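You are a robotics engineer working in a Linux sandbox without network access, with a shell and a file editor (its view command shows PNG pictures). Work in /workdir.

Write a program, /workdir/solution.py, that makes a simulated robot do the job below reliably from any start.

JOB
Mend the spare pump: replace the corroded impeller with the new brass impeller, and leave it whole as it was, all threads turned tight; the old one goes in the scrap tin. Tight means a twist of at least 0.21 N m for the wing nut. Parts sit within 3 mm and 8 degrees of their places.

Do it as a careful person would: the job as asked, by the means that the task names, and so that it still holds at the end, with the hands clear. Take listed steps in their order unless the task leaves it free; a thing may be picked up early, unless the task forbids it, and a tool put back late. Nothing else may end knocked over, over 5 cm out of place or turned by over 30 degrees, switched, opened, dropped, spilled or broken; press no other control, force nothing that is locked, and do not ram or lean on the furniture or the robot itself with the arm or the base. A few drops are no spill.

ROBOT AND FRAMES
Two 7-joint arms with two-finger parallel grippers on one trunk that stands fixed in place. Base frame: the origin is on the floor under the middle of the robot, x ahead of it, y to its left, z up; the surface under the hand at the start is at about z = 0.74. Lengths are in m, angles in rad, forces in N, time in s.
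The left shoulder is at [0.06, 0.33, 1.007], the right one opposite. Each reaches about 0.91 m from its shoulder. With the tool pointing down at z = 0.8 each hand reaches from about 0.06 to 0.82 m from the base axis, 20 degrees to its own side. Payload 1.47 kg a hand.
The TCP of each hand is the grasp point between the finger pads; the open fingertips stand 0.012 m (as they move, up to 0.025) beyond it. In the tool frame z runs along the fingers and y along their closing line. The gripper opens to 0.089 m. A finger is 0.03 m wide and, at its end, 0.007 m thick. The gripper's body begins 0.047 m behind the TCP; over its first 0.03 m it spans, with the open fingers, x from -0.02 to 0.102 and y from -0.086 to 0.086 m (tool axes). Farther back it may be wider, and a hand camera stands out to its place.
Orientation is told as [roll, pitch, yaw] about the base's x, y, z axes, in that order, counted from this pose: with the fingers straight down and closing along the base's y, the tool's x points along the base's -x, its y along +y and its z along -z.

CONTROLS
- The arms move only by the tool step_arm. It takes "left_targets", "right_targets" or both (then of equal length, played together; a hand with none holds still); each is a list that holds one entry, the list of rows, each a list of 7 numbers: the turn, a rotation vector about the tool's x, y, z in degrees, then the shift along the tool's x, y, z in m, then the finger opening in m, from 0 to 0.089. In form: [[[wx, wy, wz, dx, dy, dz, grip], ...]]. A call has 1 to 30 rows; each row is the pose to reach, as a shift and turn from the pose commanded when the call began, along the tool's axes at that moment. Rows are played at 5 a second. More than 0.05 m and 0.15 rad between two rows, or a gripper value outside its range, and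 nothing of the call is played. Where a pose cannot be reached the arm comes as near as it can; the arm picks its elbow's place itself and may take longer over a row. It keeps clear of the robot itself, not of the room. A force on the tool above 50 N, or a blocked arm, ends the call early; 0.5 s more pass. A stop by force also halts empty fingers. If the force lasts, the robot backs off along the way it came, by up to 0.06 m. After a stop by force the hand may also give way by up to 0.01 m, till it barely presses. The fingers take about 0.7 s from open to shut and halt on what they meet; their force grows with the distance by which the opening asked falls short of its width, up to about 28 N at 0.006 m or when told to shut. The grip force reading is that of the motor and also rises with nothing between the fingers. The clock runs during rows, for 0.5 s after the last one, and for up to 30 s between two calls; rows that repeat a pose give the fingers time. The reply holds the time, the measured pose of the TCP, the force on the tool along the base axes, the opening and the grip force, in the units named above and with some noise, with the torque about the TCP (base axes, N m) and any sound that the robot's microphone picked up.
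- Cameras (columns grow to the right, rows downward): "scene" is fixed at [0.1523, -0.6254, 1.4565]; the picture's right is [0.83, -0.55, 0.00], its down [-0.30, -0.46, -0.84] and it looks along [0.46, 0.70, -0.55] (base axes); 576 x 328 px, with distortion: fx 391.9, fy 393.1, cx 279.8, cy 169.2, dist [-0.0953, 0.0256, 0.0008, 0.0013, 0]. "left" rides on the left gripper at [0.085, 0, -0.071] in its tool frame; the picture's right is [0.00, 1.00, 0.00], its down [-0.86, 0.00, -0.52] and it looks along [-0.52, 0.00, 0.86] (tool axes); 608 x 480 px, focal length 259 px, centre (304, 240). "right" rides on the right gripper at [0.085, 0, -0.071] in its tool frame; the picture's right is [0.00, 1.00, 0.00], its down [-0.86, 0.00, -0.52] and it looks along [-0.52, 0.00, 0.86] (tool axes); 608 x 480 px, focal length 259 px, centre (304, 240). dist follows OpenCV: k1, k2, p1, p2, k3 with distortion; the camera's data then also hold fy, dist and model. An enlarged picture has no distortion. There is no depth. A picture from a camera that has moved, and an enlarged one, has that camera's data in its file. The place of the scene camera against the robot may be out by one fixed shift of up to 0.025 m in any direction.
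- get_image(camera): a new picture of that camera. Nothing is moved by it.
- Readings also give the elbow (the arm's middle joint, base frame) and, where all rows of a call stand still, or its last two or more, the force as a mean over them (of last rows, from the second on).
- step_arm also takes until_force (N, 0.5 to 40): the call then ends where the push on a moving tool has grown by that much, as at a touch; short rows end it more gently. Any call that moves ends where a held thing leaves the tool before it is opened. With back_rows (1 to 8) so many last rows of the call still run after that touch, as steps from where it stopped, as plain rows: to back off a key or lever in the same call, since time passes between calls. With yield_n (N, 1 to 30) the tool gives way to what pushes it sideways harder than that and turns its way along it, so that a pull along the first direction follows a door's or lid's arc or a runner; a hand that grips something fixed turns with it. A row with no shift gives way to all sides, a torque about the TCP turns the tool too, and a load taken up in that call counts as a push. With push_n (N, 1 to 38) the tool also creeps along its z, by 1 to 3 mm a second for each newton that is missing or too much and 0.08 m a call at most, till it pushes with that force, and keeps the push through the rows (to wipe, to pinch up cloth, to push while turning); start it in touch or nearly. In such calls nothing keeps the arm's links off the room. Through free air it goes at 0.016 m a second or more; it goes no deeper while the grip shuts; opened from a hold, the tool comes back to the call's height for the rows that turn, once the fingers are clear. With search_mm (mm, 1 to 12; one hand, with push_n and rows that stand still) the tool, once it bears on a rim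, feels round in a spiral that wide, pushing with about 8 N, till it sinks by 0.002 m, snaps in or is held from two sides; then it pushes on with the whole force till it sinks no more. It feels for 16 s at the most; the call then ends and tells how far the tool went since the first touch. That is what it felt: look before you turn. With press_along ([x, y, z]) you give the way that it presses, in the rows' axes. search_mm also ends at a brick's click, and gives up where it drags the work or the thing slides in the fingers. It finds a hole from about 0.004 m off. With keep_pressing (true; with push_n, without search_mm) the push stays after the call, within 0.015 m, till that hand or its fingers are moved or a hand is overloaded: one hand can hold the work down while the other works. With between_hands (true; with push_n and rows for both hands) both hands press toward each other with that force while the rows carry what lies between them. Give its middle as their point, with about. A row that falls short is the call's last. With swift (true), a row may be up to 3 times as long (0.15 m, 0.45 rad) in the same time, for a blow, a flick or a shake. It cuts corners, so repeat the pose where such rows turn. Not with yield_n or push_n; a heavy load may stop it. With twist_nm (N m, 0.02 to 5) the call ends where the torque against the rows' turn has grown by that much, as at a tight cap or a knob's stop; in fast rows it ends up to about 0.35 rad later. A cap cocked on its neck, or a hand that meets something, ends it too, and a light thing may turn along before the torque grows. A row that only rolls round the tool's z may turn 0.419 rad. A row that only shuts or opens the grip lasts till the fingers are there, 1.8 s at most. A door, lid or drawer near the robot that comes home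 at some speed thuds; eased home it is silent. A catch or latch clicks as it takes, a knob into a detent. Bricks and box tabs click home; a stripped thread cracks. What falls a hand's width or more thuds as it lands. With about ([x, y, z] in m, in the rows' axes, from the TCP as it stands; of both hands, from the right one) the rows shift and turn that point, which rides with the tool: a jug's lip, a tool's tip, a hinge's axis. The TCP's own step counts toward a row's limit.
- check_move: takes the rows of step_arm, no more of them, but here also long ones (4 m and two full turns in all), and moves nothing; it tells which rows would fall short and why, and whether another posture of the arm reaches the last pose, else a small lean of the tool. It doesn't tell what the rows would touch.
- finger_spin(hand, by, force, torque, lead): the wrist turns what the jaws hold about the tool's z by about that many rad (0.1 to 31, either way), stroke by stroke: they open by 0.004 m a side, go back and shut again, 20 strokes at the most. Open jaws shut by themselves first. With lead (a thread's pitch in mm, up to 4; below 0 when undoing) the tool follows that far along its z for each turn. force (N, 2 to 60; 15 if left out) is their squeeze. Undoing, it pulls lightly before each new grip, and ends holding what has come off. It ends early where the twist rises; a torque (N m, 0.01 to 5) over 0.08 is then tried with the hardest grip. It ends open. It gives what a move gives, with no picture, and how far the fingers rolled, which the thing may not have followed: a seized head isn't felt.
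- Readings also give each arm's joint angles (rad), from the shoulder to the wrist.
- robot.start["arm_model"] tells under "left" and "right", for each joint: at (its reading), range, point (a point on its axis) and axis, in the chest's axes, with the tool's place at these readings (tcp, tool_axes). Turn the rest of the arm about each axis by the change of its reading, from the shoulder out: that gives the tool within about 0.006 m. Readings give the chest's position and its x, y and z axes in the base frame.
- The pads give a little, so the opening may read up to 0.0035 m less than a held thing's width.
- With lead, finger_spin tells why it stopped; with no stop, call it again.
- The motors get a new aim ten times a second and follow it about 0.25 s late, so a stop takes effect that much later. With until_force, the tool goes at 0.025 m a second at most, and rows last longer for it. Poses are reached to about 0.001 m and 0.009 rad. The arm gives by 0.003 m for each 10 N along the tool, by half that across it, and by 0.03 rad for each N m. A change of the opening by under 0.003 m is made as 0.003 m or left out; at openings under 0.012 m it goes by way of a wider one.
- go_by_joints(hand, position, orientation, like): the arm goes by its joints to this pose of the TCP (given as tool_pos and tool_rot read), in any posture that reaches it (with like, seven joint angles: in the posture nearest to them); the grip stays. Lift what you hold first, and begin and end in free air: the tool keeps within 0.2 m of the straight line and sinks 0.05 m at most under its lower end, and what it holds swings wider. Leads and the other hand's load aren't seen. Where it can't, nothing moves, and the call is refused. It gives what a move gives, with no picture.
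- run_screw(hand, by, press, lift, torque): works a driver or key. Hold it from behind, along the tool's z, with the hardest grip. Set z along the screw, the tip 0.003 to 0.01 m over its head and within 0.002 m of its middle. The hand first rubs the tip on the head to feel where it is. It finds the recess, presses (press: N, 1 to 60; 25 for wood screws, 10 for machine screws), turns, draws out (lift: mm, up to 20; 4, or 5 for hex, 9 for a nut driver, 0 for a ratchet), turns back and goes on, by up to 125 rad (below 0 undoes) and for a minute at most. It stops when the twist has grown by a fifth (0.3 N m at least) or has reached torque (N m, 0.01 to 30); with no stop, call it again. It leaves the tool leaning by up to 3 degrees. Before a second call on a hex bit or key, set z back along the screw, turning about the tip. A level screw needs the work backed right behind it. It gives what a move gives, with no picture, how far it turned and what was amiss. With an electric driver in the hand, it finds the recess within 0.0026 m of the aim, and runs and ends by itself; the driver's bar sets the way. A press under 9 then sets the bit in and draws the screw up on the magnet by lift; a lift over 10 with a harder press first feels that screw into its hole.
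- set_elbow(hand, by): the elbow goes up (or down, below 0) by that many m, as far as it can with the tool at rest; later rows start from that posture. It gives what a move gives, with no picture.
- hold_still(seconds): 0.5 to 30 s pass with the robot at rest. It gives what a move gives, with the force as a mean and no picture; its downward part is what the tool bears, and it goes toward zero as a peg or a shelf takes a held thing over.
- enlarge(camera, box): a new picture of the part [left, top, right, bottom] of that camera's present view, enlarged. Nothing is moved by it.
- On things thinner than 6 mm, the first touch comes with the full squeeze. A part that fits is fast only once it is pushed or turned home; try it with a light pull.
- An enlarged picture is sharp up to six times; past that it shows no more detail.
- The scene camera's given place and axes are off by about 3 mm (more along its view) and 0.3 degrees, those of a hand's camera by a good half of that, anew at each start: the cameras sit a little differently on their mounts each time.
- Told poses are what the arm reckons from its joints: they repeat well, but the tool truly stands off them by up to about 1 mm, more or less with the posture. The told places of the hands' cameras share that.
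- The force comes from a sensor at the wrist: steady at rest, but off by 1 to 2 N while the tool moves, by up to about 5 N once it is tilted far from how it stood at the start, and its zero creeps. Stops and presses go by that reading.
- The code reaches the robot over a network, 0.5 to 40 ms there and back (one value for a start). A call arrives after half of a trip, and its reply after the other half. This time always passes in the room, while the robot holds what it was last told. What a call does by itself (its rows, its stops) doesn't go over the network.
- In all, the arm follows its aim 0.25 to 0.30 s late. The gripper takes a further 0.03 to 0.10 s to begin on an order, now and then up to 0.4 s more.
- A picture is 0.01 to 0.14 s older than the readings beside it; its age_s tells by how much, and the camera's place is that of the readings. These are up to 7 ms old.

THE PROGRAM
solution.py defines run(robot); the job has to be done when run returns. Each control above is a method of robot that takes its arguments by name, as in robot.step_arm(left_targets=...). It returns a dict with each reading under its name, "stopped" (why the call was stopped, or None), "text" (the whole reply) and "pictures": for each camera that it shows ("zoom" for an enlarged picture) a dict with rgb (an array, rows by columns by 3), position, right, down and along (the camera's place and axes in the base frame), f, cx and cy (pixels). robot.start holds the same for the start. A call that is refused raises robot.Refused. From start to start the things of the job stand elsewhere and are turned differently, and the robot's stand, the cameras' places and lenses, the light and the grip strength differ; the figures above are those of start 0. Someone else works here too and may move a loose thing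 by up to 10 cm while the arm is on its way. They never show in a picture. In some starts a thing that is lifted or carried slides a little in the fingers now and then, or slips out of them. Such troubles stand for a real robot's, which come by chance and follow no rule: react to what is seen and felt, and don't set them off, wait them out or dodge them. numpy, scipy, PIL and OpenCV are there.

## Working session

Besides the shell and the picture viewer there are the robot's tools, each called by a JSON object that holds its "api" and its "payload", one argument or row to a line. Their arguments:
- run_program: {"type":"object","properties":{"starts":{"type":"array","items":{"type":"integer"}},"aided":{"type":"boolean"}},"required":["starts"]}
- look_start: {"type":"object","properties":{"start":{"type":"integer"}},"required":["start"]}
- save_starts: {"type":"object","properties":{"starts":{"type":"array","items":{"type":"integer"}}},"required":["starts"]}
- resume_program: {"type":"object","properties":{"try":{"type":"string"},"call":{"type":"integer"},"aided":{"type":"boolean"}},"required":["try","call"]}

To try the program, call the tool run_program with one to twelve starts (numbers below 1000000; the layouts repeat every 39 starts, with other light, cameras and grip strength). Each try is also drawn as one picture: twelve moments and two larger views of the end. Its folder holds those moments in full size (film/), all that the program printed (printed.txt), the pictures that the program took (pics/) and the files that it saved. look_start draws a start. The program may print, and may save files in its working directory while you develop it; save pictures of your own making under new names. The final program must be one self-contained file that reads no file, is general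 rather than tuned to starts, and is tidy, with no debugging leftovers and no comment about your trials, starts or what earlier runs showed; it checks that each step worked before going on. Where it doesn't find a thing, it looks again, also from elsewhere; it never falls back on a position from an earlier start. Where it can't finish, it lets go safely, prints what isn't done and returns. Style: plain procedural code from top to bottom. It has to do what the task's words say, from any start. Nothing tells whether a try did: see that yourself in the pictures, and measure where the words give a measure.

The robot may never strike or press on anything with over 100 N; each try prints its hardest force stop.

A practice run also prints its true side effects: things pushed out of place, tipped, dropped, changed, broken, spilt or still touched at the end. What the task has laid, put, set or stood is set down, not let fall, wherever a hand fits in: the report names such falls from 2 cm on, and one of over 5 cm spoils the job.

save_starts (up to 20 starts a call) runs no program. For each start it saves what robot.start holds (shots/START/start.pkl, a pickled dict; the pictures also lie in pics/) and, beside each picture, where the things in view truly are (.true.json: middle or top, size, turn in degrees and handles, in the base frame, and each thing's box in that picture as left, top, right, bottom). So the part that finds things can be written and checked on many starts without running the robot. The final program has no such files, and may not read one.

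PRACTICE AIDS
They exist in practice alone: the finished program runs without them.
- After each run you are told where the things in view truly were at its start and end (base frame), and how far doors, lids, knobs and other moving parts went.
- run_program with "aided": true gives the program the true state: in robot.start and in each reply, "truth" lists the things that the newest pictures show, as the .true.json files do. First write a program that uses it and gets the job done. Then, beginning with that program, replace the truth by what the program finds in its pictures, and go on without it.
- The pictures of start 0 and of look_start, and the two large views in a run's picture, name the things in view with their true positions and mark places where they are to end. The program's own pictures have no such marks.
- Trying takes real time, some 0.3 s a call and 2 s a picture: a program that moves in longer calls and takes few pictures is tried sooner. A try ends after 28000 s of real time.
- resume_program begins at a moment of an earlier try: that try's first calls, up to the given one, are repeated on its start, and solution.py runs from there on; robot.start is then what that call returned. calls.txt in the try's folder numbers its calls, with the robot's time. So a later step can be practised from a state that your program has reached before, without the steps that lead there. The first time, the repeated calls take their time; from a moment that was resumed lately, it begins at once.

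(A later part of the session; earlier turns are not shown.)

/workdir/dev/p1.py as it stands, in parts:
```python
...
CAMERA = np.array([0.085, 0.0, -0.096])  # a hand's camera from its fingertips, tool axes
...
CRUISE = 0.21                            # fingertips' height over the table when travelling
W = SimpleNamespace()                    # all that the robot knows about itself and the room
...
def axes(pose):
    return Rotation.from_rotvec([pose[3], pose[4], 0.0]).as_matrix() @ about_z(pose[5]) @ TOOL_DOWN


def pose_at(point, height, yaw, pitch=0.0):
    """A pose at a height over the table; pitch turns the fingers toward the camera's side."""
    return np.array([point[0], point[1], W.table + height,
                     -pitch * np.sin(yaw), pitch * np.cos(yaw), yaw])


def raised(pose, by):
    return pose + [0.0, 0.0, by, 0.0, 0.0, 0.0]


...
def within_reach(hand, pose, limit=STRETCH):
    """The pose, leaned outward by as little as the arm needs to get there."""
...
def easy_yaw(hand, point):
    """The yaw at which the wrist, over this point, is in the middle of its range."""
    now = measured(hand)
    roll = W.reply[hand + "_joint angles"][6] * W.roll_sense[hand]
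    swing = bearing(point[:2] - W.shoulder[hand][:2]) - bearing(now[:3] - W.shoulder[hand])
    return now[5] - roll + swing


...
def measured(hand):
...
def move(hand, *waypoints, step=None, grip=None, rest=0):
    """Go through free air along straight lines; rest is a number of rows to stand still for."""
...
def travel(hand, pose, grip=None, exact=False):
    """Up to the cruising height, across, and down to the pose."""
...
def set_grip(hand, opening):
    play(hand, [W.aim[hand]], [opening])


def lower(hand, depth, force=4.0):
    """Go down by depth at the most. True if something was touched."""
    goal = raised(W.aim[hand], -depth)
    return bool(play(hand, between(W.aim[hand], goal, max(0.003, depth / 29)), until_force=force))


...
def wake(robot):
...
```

```bash
cd /workdir; ls dev runs
```

```text
dev:
a.png
c1.py
e1.py
e2.py
e3.py
e4.py
e5.py
e6.py
e7.py
e8.py
lib.py
mk.sh
mont.py
ortho.py
p1.py
scene0.png
scene1.png
scene2.png
show.sh
tab.py

runs:
003_start1
004_start0
005_start0
006_start0
007_start0
008_start0
008_start5
008_start6
009_start5
010_start5
011_start5
012_start5
013_start11
013_start12
013_start14
013_start18
013_start2
013_start20
013_start23
013_start31
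013_start32
013_start37
013_start6
013_start7
```

```bash
cd /workdir; cat dev/p1.py; cat dev/c1.py; nproc; free -g
```

```text
"""Mend the spare pump: swap the corroded impeller for the brass one and close the pump again.

A hand's pose is written as six numbers: the point between the shut fingertips (x, y, z), the
lean of the tool away from the vertical (a rotation vector's x and y) and its unwrapped yaw.
"""
from types import SimpleNamespace

import cv2
import numpy as np
from scipy.optimize import least_squares
from scipy.spatial.transform import Rotation

# The robot.
HANDS = ("left", "right")
UP = np.array([0.0, 0.0, 1.0])
TOOL_DOWN = np.diag([-1.0, 1.0, -1.0])
TIP = 0.025                              # shut fingertips beyond the TCP
CAMERA = np.array([0.085, 0.0, -0.096])  # a hand's camera from its fingertips, tool axes
WRIST_BACK, WRIST_SIDE = 0.272, 0.076    # the wrist's centre from the fingertips
STRETCH = 0.643                          # longest usable span from shoulder to wrist
CRUISE = 0.21                            # fingertips' height over the table when travelling

W = SimpleNamespace()                    # all that the robot knows about itself and the room


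class Trouble(Exception):
    """A step did not work."""


class Dropped(Trouble):
    """The held part has left the fingers."""


# ---------------------------------------------------------------- geometry

def heading(angle):
    return np.array([np.cos(angle), np.sin(angle), 0.0])


def bearing(vector):
    return np.arctan2(vector[1], vector[0])


def wrap(angle, period=2 * np.pi):
    return (angle + period / 2) % period - period / 2


def apart(a, b):
    return float(np.hypot(a[0] - b[0], a[1] - b[1]))


def about_z(angle):
    return Rotation.from_rotvec(angle * UP).as_matrix()


def axes(pose):
    return Rotation.from_rotvec([pose[3], pose[4], 0.0]).as_matrix() @ about_z(pose[5]) @ TOOL_DOWN


def pose_at(point, height, yaw, pitch=0.0):
    """A pose at a height over the table; pitch turns the fingers toward the camera's side."""
    return np.array([point[0], point[1], W.table + height,
                     -pitch * np.sin(yaw), pitch * np.cos(yaw), yaw])


def raised(pose, by):
    return pose + [0.0, 0.0, by, 0.0, 0.0, 0.0]


def turned(pose, by):
    return pose + [0.0, 0.0, 0.0, 0.0, 0.0, by]


def stretch(hand, pose):
    along = axes(pose)[:, 2]
    span = pose[:3] - WRIST_BACK * along - W.shoulder[hand]
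    return np.hypot(span @ along, np.linalg.norm(np.cross(span, along)) - WRIST_SIDE)


def within_reach(hand, pose, limit=STRETCH):
    """The pose, leaned outward by as little as the arm needs to get there."""
    pose = np.array(pose)
    outward = heading(bearing(pose[:3] - W.shoulder[hand]) - np.pi / 2)[:2]
    for _ in range(250):
        if stretch(hand, pose) <= limit:
            break
        pose[3:5] += 0.004 * outward
    return pose


def easy_yaw(hand, point):
    """The yaw at which the wrist, over this point, is in the middle of its range."""
    now = measured(hand)
    roll = W.reply[hand + "_joint angles"][6] * W.roll_sense[hand]
    swing = bearing(point[:2] - W.shoulder[hand][:2]) - bearing(now[:3] - W.shoulder[hand])
    return now[5] - roll + swing


# ---------------------------------------------------------------- readings and moves

def measured(hand):
    tool = Rotation.from_euler("xyz", W.reply[hand + "_tool_rot"]).as_matrix() @ TOOL_DOWN
    axis = np.cross(-UP, tool[:, 2])
    lean = axis / np.sinc(np.arctan2(np.linalg.norm(axis), -tool[2, 2]) / np.pi)
    yaw = bearing((Rotation.from_rotvec(-lean).as_matrix() @ tool @ TOOL_DOWN)[:, 0])
    near = W.aim[hand][5]
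    return np.r_[W.reply[hand + "_tool_pos"] + TIP * tool[:, 2], lean[:2], near + wrap(yaw - near)]


def height(hand):
    return measured(hand)[2] - W.table


def width(hand):
    return W.reply[hand + "_grip_width"]


def push(hand):
    return W.reply[hand + "_force"][2]


def twist(hand):
    return W.reply[hand + "_moment"][2]


def heard(sound):
    return any(line.startswith("heard") and sound in line for line in W.reply["text"].splitlines())


def play(hand, poses, grips=None, **options):
    """One step_arm call through these poses. Returns why it stopped early, or None."""
    grips = grips or [W.grip[hand]] * len(poses)
    start = W.aim[hand]
    tool = axes(start)
    rows = []
    for pose, grip in zip(poses, grips):
        goal = axes(pose)
        turn = Rotation.from_matrix(tool.T @ goal).as_rotvec()
        if turn[2] * (pose[5] - start[5]) > np.pi:
            turn *= 1 - 2 * np.pi / np.linalg.norm(turn)
        shift = tool.T @ (pose[:3] - TIP * goal[:, 2] - start[:3] + TIP * tool[:, 2])
        rows.append([float(v) for v in (*np.degrees(turn), *shift, grip)])
    W.reply = W.robot.step_arm(**{hand + "_targets": [rows]}, **options)
    W.grip[hand] = grips[-1]
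    stopped = W.reply["stopped"]
    W.aim[hand] = (start + poses[-1]) / 2 if stopped else np.array(poses[-1])
    if stopped and "on the row's line" in stopped:
        way = poses[-1] - start
        W.aim[hand] = start + way * ((measured(hand) - start)[:3] @ way[:3]) / (way[:3] @ way[:3] + 1e-12)
    elif stopped or "push_n" in options:
        W.aim[hand] = measured(hand)
    if W.held[hand] and (width(hand) < 0.002 or "left the tool" in (stopped or "")):
        lost, W.held[hand] = W.held[hand], None
        W.place[lost] = np.r_[measured(hand)[:2], W.place[lost][2]]
        raise Dropped(f"the {lost} slipped out of the fingers")
    return stopped


def between(a, b, step=0.048, turn=0.14):
    """Evenly spaced poses from a (left out) to b."""
    angle = np.linalg.norm(b[3:5] - a[3:5]) + abs(b[5] - a[5])
    length = np.linalg.norm(b[:3] - a[:3]) + TIP * np.linalg.norm(b[3:5] - a[3:5])
    count = int(max(1, np.ceil(length / step), np.ceil(angle / turn)))
    return [a + (b - a) * k / count for k in range(1, count + 1)]


def move(hand, *waypoints, step=None, grip=None, rest=0):
    """Go through free air along straight lines; rest is a number of rows to stand still for."""
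    step = step or (0.035 if W.held[hand] else 0.048)
    poses = [W.aim[hand]]
    for waypoint in waypoints:
        poses += between(poses[-1], waypoint, step)
    poses = poses[1:] + [poses[-1]] * rest
    if grip is not None:
        W.grip[hand] = grip
    while poses:
        count = min(len(poses), 30)
        while abs(poses[count - 1][5] - W.aim[hand][5]) > 3.0:
            count -= 1
        stopped = play(hand, poses[:count])
        if stopped:
            raise Trouble(f"the {hand} arm was stopped on its way: {stopped}")
        poses = poses[count:]


def settle(hand, pose, tolerance=0.0006):
    """Correct the last millimetres in free air, by the arm's own reading."""
    for _ in range(3):
        error = measured(hand) - pose
        if np.linalg.norm(error[:3]) < tolerance and np.linalg.norm(error[3:]) < 0.009:
            return
        if np.linalg.norm(error[:3]) > 0.015 or np.linalg.norm(error[3:]) > 0.1:
            raise Trouble(f"the {hand} arm did not get to its pose")
        W.aim[hand] = W.aim[hand] + error * (1.0 if np.linalg.norm(error[:3]) > 0.0015 else 0.7)
        move(hand, pose, rest=2)


def travel(hand, pose, grip=None, exact=False):
    """Up to the cruising height, across, and down to the pose."""
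    start = W.aim[hand]
    level = W.table + CRUISE
    route = []
    if apart(start, pose) > 0.015 or np.linalg.norm(pose[3:] - start[3:]) > 0.1:
        route = [within_reach(hand, raised(end, level - end[2]))
                 for end in (start, pose) if end[2] < level - 0.001]
    move(hand, *route, pose, grip=grip, rest=2 if exact else 1)
    settle(hand, pose, 0.0006 if exact else 0.004)


def set_grip(hand, opening):
    play(hand, [W.aim[hand]], [opening])


def lower(hand, depth, force=4.0):
    """Go down by depth at the most. True if something was touched."""
    goal = raised(W.aim[hand], -depth)
    return bool(play(hand, between(W.aim[hand], goal, max(0.003, depth / 29)), until_force=force))


def retire(hand):
    """Take a hand up and to its own side, out of the other's way."""
    point = W.shoulder[hand] + [0.30, 0.05 * np.sign(W.shoulder[hand][1]), 0.0]
    if apart(W.aim[hand], point) > 0.02:
        easy = easy_yaw(hand, point)
        travel(hand, pose_at(point, 0.32, np.clip(W.aim[hand][5], easy - 2.3, easy + 2.3)))


def wake(robot):
    W.robot, W.reply = robot, robot.start
    W.table = 0.74
    W.aim = {hand: np.zeros(6) for hand in HANDS}
    W.aim = {hand: measured(hand) for hand in HANDS}
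    W.grip = {hand: 0.089 for hand in HANDS}
    W.held = {hand: None for hand in HANDS}
    W.place = {}
    W.shoulder, W.roll_sense = {}, {}
    for hand in HANDS:
        model = robot.start["arm_model"][hand]
        W.shoulder[hand] = robot.start["chest position"] + np.array(model["point"][0])
        W.roll_sense[hand] = -np.sign(np.dot(model["axis"][6], np.array(model["tool_axes"])[:, 2]))

import pickle, time
LOG=[]
def snap(hand,tag,point=None,half=0.03):
    if point is None:
        r=W.robot.get_image(camera=hand); pic=r['pictures'][hand]
    else:
        pose=measured(hand); T=axes(pose); c=pose[:3]+T@CAMERA
        d=T.T@(np.array(point)-c); z=d@[-0.52,0,0.854]; u=304+258.8*d[1]/z; v=240+258.8*(d@[-0.854,0,-0.52])/z
        hh=max(40,half*258.8/z*1.15); hw=hh*608/480
        r=W.robot.enlarge(camera=hand,box=[int(max(0,u-hw)),int(max(0,v-hh)),int(min(608,u+hw)),int(min(480,v+hh))]); pic=r['pictures']['zoom']
    LOG.append(dict(tag=tag,hand=hand,pic=pic,pose=measured(hand),truth=r.get('truth')))
    print(tag,np.round(measured(hand),4),np.round(measured(hand)-W.aim[hand],4),W.reply[hand+'_joint angles'],W.reply['time'])
def over(hand,xy,yaw,h=CRUISE):
    pose=pose_at(xy,h,yaw)
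    for k in range(3):
        pose[:2]=np.array(xy[:2])-(axes(pose)@CAMERA)[:2]; pose[3:5]=0; pose=within_reach(hand,pose)
    travel(hand,pose,grip=0.0)
def run(robot):
    wake(robot); h='left'
    th={}
    for t in robot.start['truth']: th[t['name']]=t.get('centre',t.get('top'))
    C=np.array(th['pump cover'])+[0.012,0,0]
    retire('right')
    travel(h,pose_at([0.45,0.12],0.36,0.0),grip=0.0); snap(h,'survey')
    e=easy_yaw(h,C); print('easy',e)
    for k,a in enumerate((-1.57,0,1.57)):
        over(h,C,e+a); snap(h,'pump%d'%k,C,0.085)
        if k==1: snap(h,'pumpfull')
    for n in ('brass impeller','scrap tin'):
        P=np.array(th[n]); 
        hh=min(HANDS,key=lambda x:apart(W.shoulder[x],P))
        if hh!=h: retire(h); h=hh
        b=bearing(P-W.shoulder[h])+np.pi; e=easy_yaw(h,P)
        over(h,P,e+wrap(b-e)); snap(h,n+' full'); snap(h,n,P,0.05 if n[0]=='b' else 0.1)
    pickle.dump(LOG,open('log.pkl','wb'))
2
               total        used        free      shared  buff/cache   available
Mem:               3           0           3           0           0           3
Swap:              0           0           0
```

```bash
cd /workdir; cat dev/mont.py; cat > /tmp/a.py <<'E'
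import pickle,sys,numpy as np,cv2,glob
for s in (2,6,7,11,12,14,18,20,23,31,32,37):
    L=pickle.load(open(f'runs/013_start{s}/log.pkl','rb'))
    if s==2:
        for e in L: print(e['tag'],e['hand'],e['pic'].keys(),e['pic']['rgb'].shape, e['pic']['f'],e['pic']['cx'],e['pic']['cy'])
        print(L[1]['truth'])
ims=[]
for s in (2,6,7):
    L=pickle.load(open(f'runs/013_start{s}/log.pkl','rb'))
    d={e['tag']:e for e in L}
    ims.append(np.hstack([d[t]['pic']['rgb'] for t in ('survey','pump1','brass impeller')]))
cv2.imwrite('/tmp/m.png',np.vstack(ims)[...,::-1])
E
python3 /tmp/a.py
```

```text
import sys,cv2,numpy as np
# mont.py out cols files...
out=sys.argv[1]; cols=int(sys.argv[2]); fs=sys.argv[3:]
W=min(608,1824//cols); H=W*480//608
ims=[]
for f in fs:
    i=cv2.imread(f); s=min(W/i.shape[1],H/i.shape[0]); i=cv2.resize(i,None,fx=s,fy=s,interpolation=cv2.INTER_AREA if s<1 else cv2.INTER_CUBIC)
    c=np.zeros((H,W,3),np.uint8); c[:min(H,i.shape[0]),:min(W,i.shape[1])]=i[:H,:W]
    cv2.putText(c,'/'.join(f.split('/')[-2:])[-34:],(4,14),0,0.45,(0,0,255),1)
    ims.append(c)
while len(ims)%cols: ims.append(np.zeros((H,W,3),np.uint8))
cv2.imwrite(out,np.vstack([np.hstack(ims[i:i+cols]) for i in range(0,len(ims),cols)]))
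survey left dict_keys(['position', 'right', 'down', 'along', 'f', 'cx', 'cy', 'age_s', 'rgb']) (480, 608, 3) 258.8 304.0 240.0
pump0 left dict_keys(['position', 'right', 'down', 'along', 'f', 'cx', 'cy', 'age_s', 'rgb']) (480, 608, 3) 333.4 304.0 309.2
pump1 left dict_keys(['position', 'right', 'down', 'along', 'f', 'cx', 'cy', 'age_s', 'rgb']) (480, 608, 3) 335.5 304.6 311.1
pumpfull left dict_keys(['position', 'right', 'down', 'along', 'f', 'cx', 'cy', 'age_s', 'rgb']) (480, 608, 3) 258.8 304.0 240.0
pump2 left dict_keys(['position', 'right', 'down', 'along', 'f', 'cx', 'cy', 'age_s', 'rgb']) (480, 608, 3) 336.3 305.3 311.8
brass impeller full left dict_keys(['position', 'right', 'down', 'along', 'f', 'cx', 'cy', 'age_s', 'rgb']) (480, 608, 3) 258.8 304.0 240.0
brass impeller left dict_keys(['position', 'right', 'down', 'along', 'f', 'cx', 'cy', 'age_s', 'rgb']) (480, 608, 3) 1042.2 302.0 872.2
scrap tin full left dict_keys(['position', 'right', 'down', 'along', 'f', 'cx', 'cy', 'age_s', 'rgb']) (480, 608, 3) 258.8 304.0 240.0
scrap tin left dict_keys(['position', 'right', 'down', 'along', 'f', 'cx', 'cy', 'age_s', 'rgb']) (480, 608, 3) 537.1 305.0 498.0
[{'name': 'brass impeller', 'centre': [0.473, 0.235, 0.754], 'size': [0.068, 0.068, 0.028], 'yaw': 75.0, 'tilt': 0, 'foot_top_z': [0.74, 0.768]}, {'name': 'pump cover', 'centre': [0.618, 0.2, 0.886], 'size': [0.132, 0.124, 0.04], 'yaw': -90.0, 'tilt': 0, 'foot_top_z': [0.866, 0.906]}, {'name': 'shaft cap', 'centre': [0.63, 0.2, 0.888], 'size': [0.018, 0.018, 0.016], 'yaw': -90.0, 'tilt': 0, 'foot_top_z': [0.88, 0.896]}, {'name': 'wing nut', 'centre': [0.568, 0.2, 0.884], 'size': [0.031, 0.015, 0.019], 'yaw': -90.0, 'tilt': 0, 'foot_top_z': [0.874, 0.893]}, {'name': 'wing nut', 'centre': [0.661, 0.146, 0.884], 'size': [0.031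, 0.015, 0.019], 'yaw': -90.0, 'tilt': 0, 'foot_top_z': [0.874, 0.893]}, {'name': 'wing nut', 'centre': [0.661, 0.254, 0.884], 'size': [0.031, 0.015, 0.019], 'yaw': -90.0, 'tilt': 0, 'foot_top_z': [0.874, 0.893]}, {'name': 'corroded impeller', 'centre': [0.63, 0.2, 0.866], 'size': [0.068, 0.068, 0.028], 'yaw': -90.0, 'tilt': 0, 'foot_top_z': [0.852, 0.88]}, {'name': 'scrap tin', 'top': [0.431, 0.055, 0.744], 'size': [0.124, 0.124], 'yaw': -71.0}, {'name': 'scrap tin', 'centre': [0.431, 0.055, 0.757], 'size': [0.13, 0.13, 0.035], 'yaw': -71.0, 'tilt': 0, 'foot_top_z': [0.74, 0.775]}, {'name': 'spare pump leaflet', 'centre': [0.879, 0.555, 0.873], 'size': [0.42, 0.193, 0.265], 'yaw': -100.0, 'tilt': 0, 'foot_top_z': [0.74, 1.005]}]
```

View /tmp/m.png

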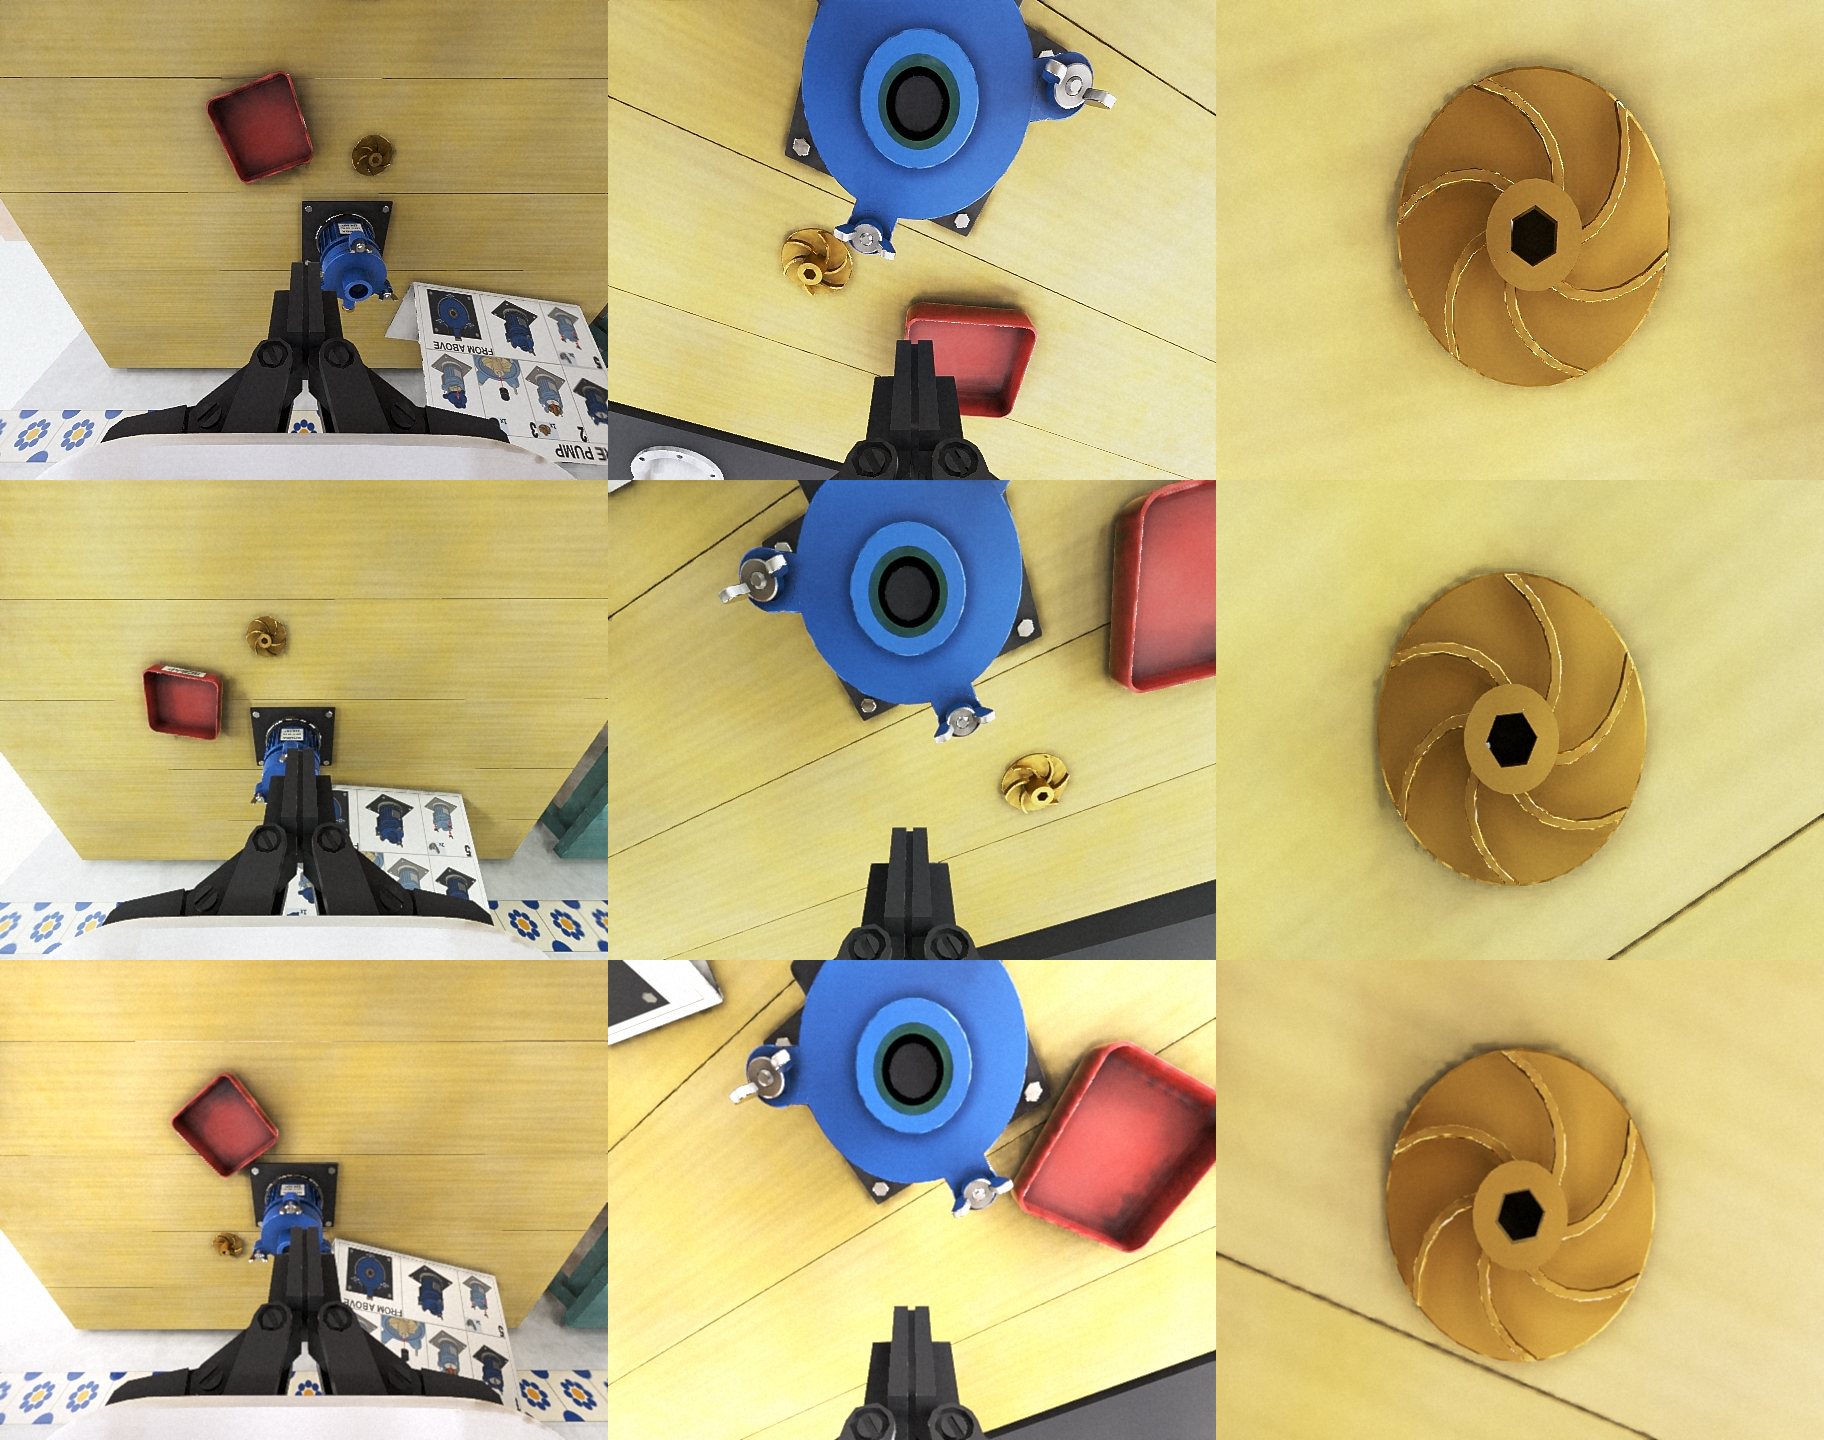

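```bash
cd /workdir; cat > dev/c2.py <<'E'

import pickle, time
LOG=[]
def snap(hand,tag,point=None,half=0.03):
    if point is None:
        r=W.robot.get_image(camera=hand); pic=r['pictures'][hand]
    else:
        pose=measured(hand); T=axes(pose); c=pose[:3]+T@CAMERA
        d=T.T@(np.array(point)-c); z=d@[-0.52,0,0.854]; u=304+258.8*d[1]/z; v=240+258.8*(d@[-0.854,0,-0.52])/z
        hh=max(40,half*258.8/z*1.15); hw=hh*608/480
        r=W.robot.enlarge(camera=hand,box=[int(max(0,u-hw)),int(max(0,v-hh)),int(min(608,u+hw)),int(min(480,v+hh))]); pic=r['pictures']['zoom']
    LOG.append(dict(tag=tag,hand=hand,pic=pic,pose=measured(hand),truth=r.get('truth')))
def over(hand,xy,yaw,h=CRUISE,back=0.0):
    pose=pose_at(xy,h,yaw)
    for k in range(3):
        pose[:2]=np.array(xy[:2])-(axes(pose)@(CAMERA-[-back,0,0]))[:2]; pose[3:5]=0; pose=within_reach(hand,pose)
    travel(hand,pose,grip=0.0)
def run(robot):
    wake(robot); h='left'
    travel(h,pose_at([0.45,0.12],0.36,0.0),grip=0.0); snap(h,'survey')
    th={}
    for t in LOG[-1]['truth']: th[t['name']]=t.get('centre',t.get('top'))
    C=np.array([0.63,0.10,0.87])
    e=easy_yaw(h,C)
    for k,a in enumerate((-1.57,1.57)):
        over(h,C,e+a,back=0.025); snap(h,'pump%d'%k,C,0.085); snap(h,'shaft%d'%k,C,0.02)
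    for n,half,gh,op in (('pump cover',0.085,.019,.06),('shaft cap',0.02,.003,.035),('corroded impeller',0.045,.012,.035),('wing nut',0.02,.0125,.03)):
        P=np.array(th[n]); yaw=1.57 if n!='wing nut' else np.pi
        if n=='pump cover': P[:2]=[.471,.16]
        over(h,P,yaw,back=0.02); snap(h,n+' full'); snap(h,n,P,half)
        travel(h,pose_at(P,gh+0.03,yaw),grip=op,exact=True); snap(h,n+' pre',P,half)
        lower(h,0.03); set_grip(h,0.0); move(h,raised(W.aim[h],0.03),rest=1); snap(h,n+' held',P+[0,0,0.03],half); snap(h,n+' heldfull')
        lower(h,0.033); set_grip(h,op)
    pickle.dump(LOG,open('log.pkl','wb'))
E
cat dev/p1.py dev/c2.py > solution.py
```

```text
(no output)
```

{"api": "resume_program", "payload": {
  "try": "010_start5",
  "call": 178,
  "aided": true
}}

```text
start 5: the program ran to its end; ended at 417 s after 60 calls; force stops 0; side effects: pump worn was dropped, not set down; picture: runs/014_start5/film.png
truly, at the start (base frame, m): brass impeller middle [0.72, -0.092, 0.754], turned -161.0 degrees; pump cover middle [0.618, 0.1, 0.886], turned -90.0 degrees; shaft cap middle [0.63, 0.1, 0.888], turned -90.0 degrees; wing nut middle [0.568, 0.1, 0.884], turned -90.0 degrees; wing nut middle [0.661, 0.046, 0.884], turned -90.0 degrees; wing nut middle [0.661, 0.154, 0.884], turned -90.0 degrees; scrap tin top [0.57, -0.237, 0.744], turned -113.0 degrees
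truly, at the end (base frame, m): brass impeller middle [0.72, -0.092, 0.754], turned -161.0 degrees; pump cover middle [0.459, 0.16, 0.76], turned -90.0 degrees; shaft cap middle [0.56, 0.231, 0.748], turned -90.0 degrees; wing nut middle [0.53, 0.299, 0.75], turned 0.0 degrees; wing nut middle [0.48, 0.3, 0.75], turned 0.0 degrees; wing nut middle [0.581, 0.3, 0.75], turned 0.0 degrees; corroded impeller middle [0.485, 0.318, 0.767], turned 1.0 degrees; scrap tin top [0.57, -0.237, 0.744], turned -113.0 degrees; spare pump leaflet middle [0.894, 0.478, 0.873], turned -105.0 degrees
```

```bash
cd /workdir; cat > /tmp/a.py <<'E'
import pickle,sys,numpy as np,cv2,glob
L=pickle.load(open(f'runs/014_start5/log.pkl','rb'))
print([e['tag'] for e in L])
d={e['tag']:e for e in L}
T=['survey','pump0','shaft0','pump cover','pump cover pre','pump cover held','shaft cap','shaft cap pre','shaft cap held','corroded impeller','corroded impeller pre','corroded impeller held']
ims=[cv2.resize(d[t]['pic']['rgb'],(456,360),interpolation=cv2.INTER_AREA) for t in T]
cv2.imwrite('/tmp/m.png',np.vstack([np.hstack(ims[i:i+3]) for i in range(0,12,3)])[...,::-1])
E
python3 /tmp/a.py
```

```text
['survey', 'pump0', 'shaft0', 'pump1', 'shaft1', 'pump cover full', 'pump cover', 'pump cover pre', 'pump cover held', 'pump cover heldfull', 'shaft cap full', 'shaft cap', 'shaft cap pre', 'shaft cap held', 'shaft cap heldfull', 'corroded impeller full', 'corroded impeller', 'corroded impeller pre', 'corroded impeller held', 'corroded impeller heldfull', 'wing nut full', 'wing nut', 'wing nut pre', 'wing nut held', 'wing nut heldfull']
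```

View /tmp/m.png

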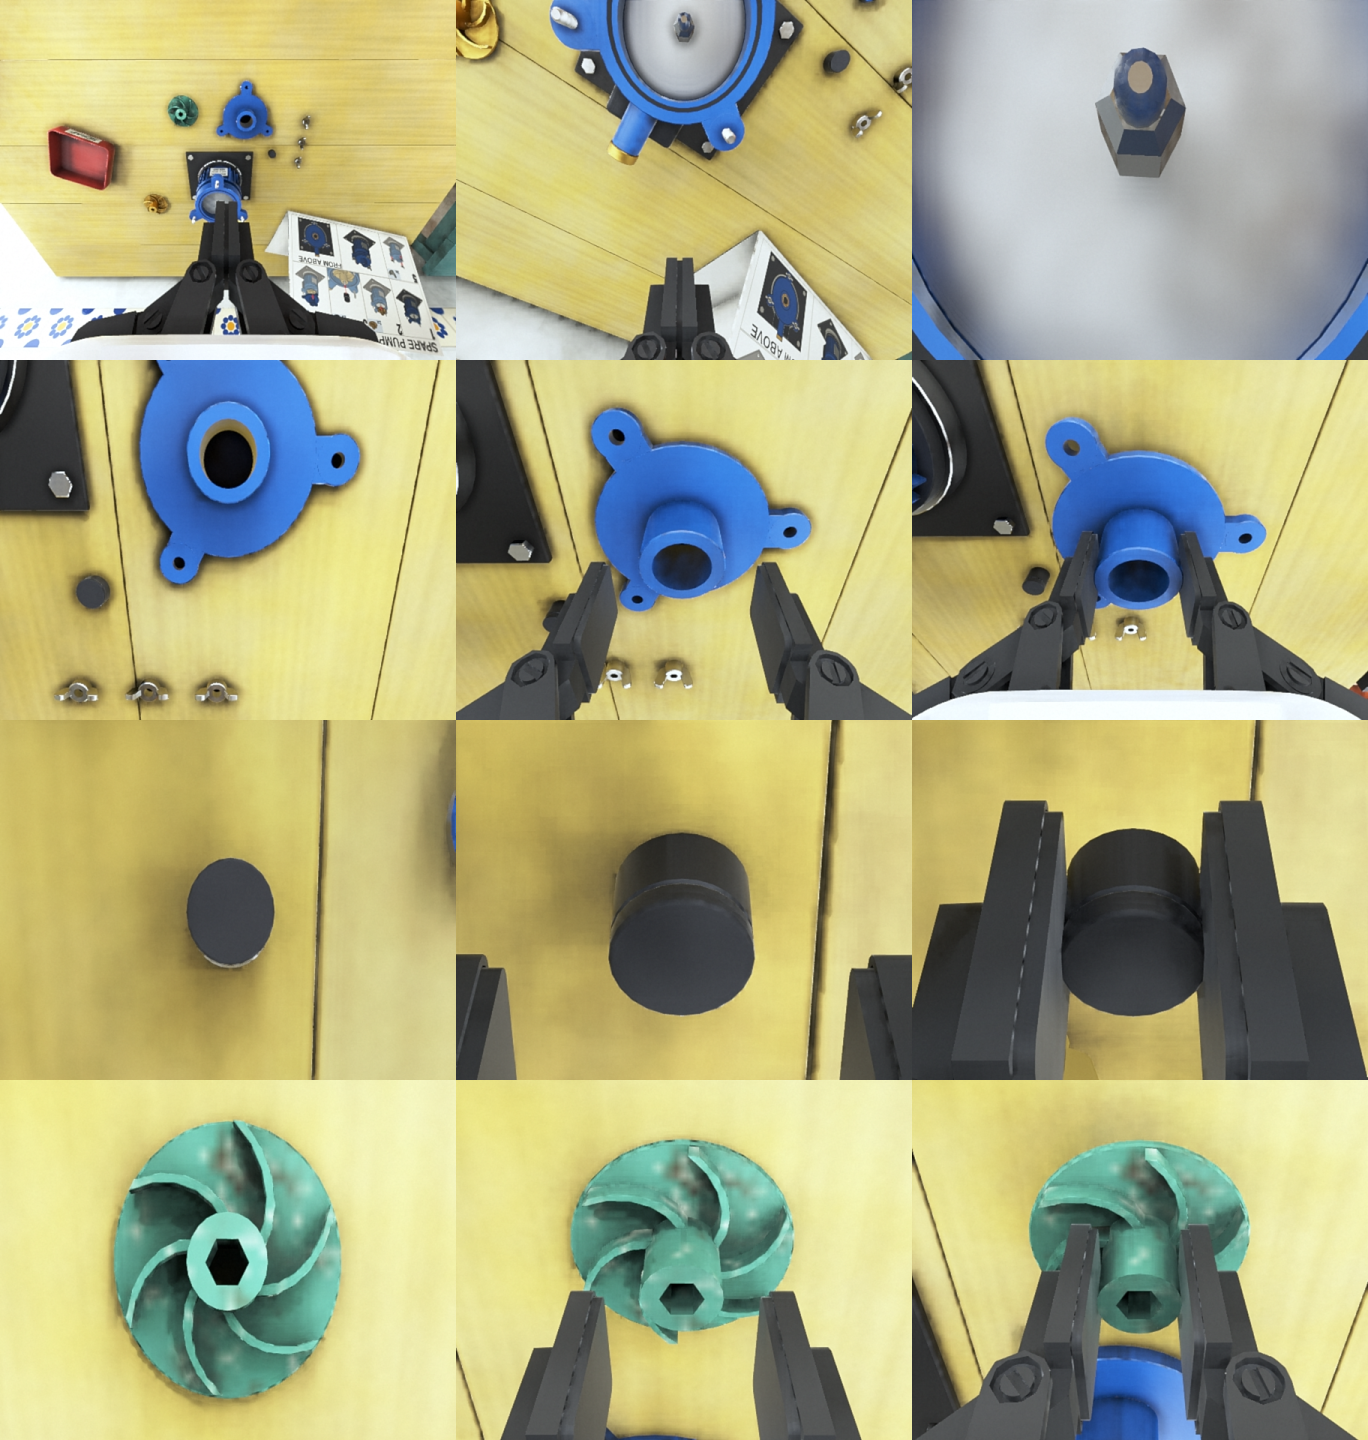

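```bash
cd /workdir; cat > /tmp/a.py <<'E'
import pickle,sys,numpy as np,cv2,glob
L=pickle.load(open(f'runs/014_start5/log.pkl','rb'))
d={e['tag']:e for e in L}
T=['wing nut','wing nut pre','wing nut held']
ims=[cv2.resize(d[t]['pic']['rgb'],(456,360),interpolation=cv2.INTER_AREA) for t in T]
def ortho(p,c,z,half,res):
    g=np.arange(-half,half,res); X,Y=np.meshgrid(c[0]+g,c[1]-g)
    P=np.stack([X,Y,X*0+z],-1)-p['position']; a=P@p['along']
    return cv2.remap(p['rgb'],(p['cx']+p['f']*(P@p['right'])/a).astype('f'),(p['cy']+p['f']*(P@p['down'])/a).astype('f'),cv2.INTER_CUBIC)
e=d['shaft cap full']; ims.append(cv2.resize(ortho(e['pic'],(.53,.30),.75,.08,.0004)[40:360],(456,360)))
e=d['pump cover']; ims.append(cv2.resize(ortho(e['pic'],(.53,.30),.75,.08,.0004)[40:360],(456,360)))
e=d['survey']; ims.append(cv2.resize(ortho(e['pic'],(.53,.30),.75,.08,.0004)[40:360],(456,360)))
cv2.imwrite('/tmp/m.png',np.vstack([np.hstack(ims[i:i+3]) for i in range(0,6,3)])[...,::-1])
E
python3 /tmp/a.py
```

```text
(no output)
```

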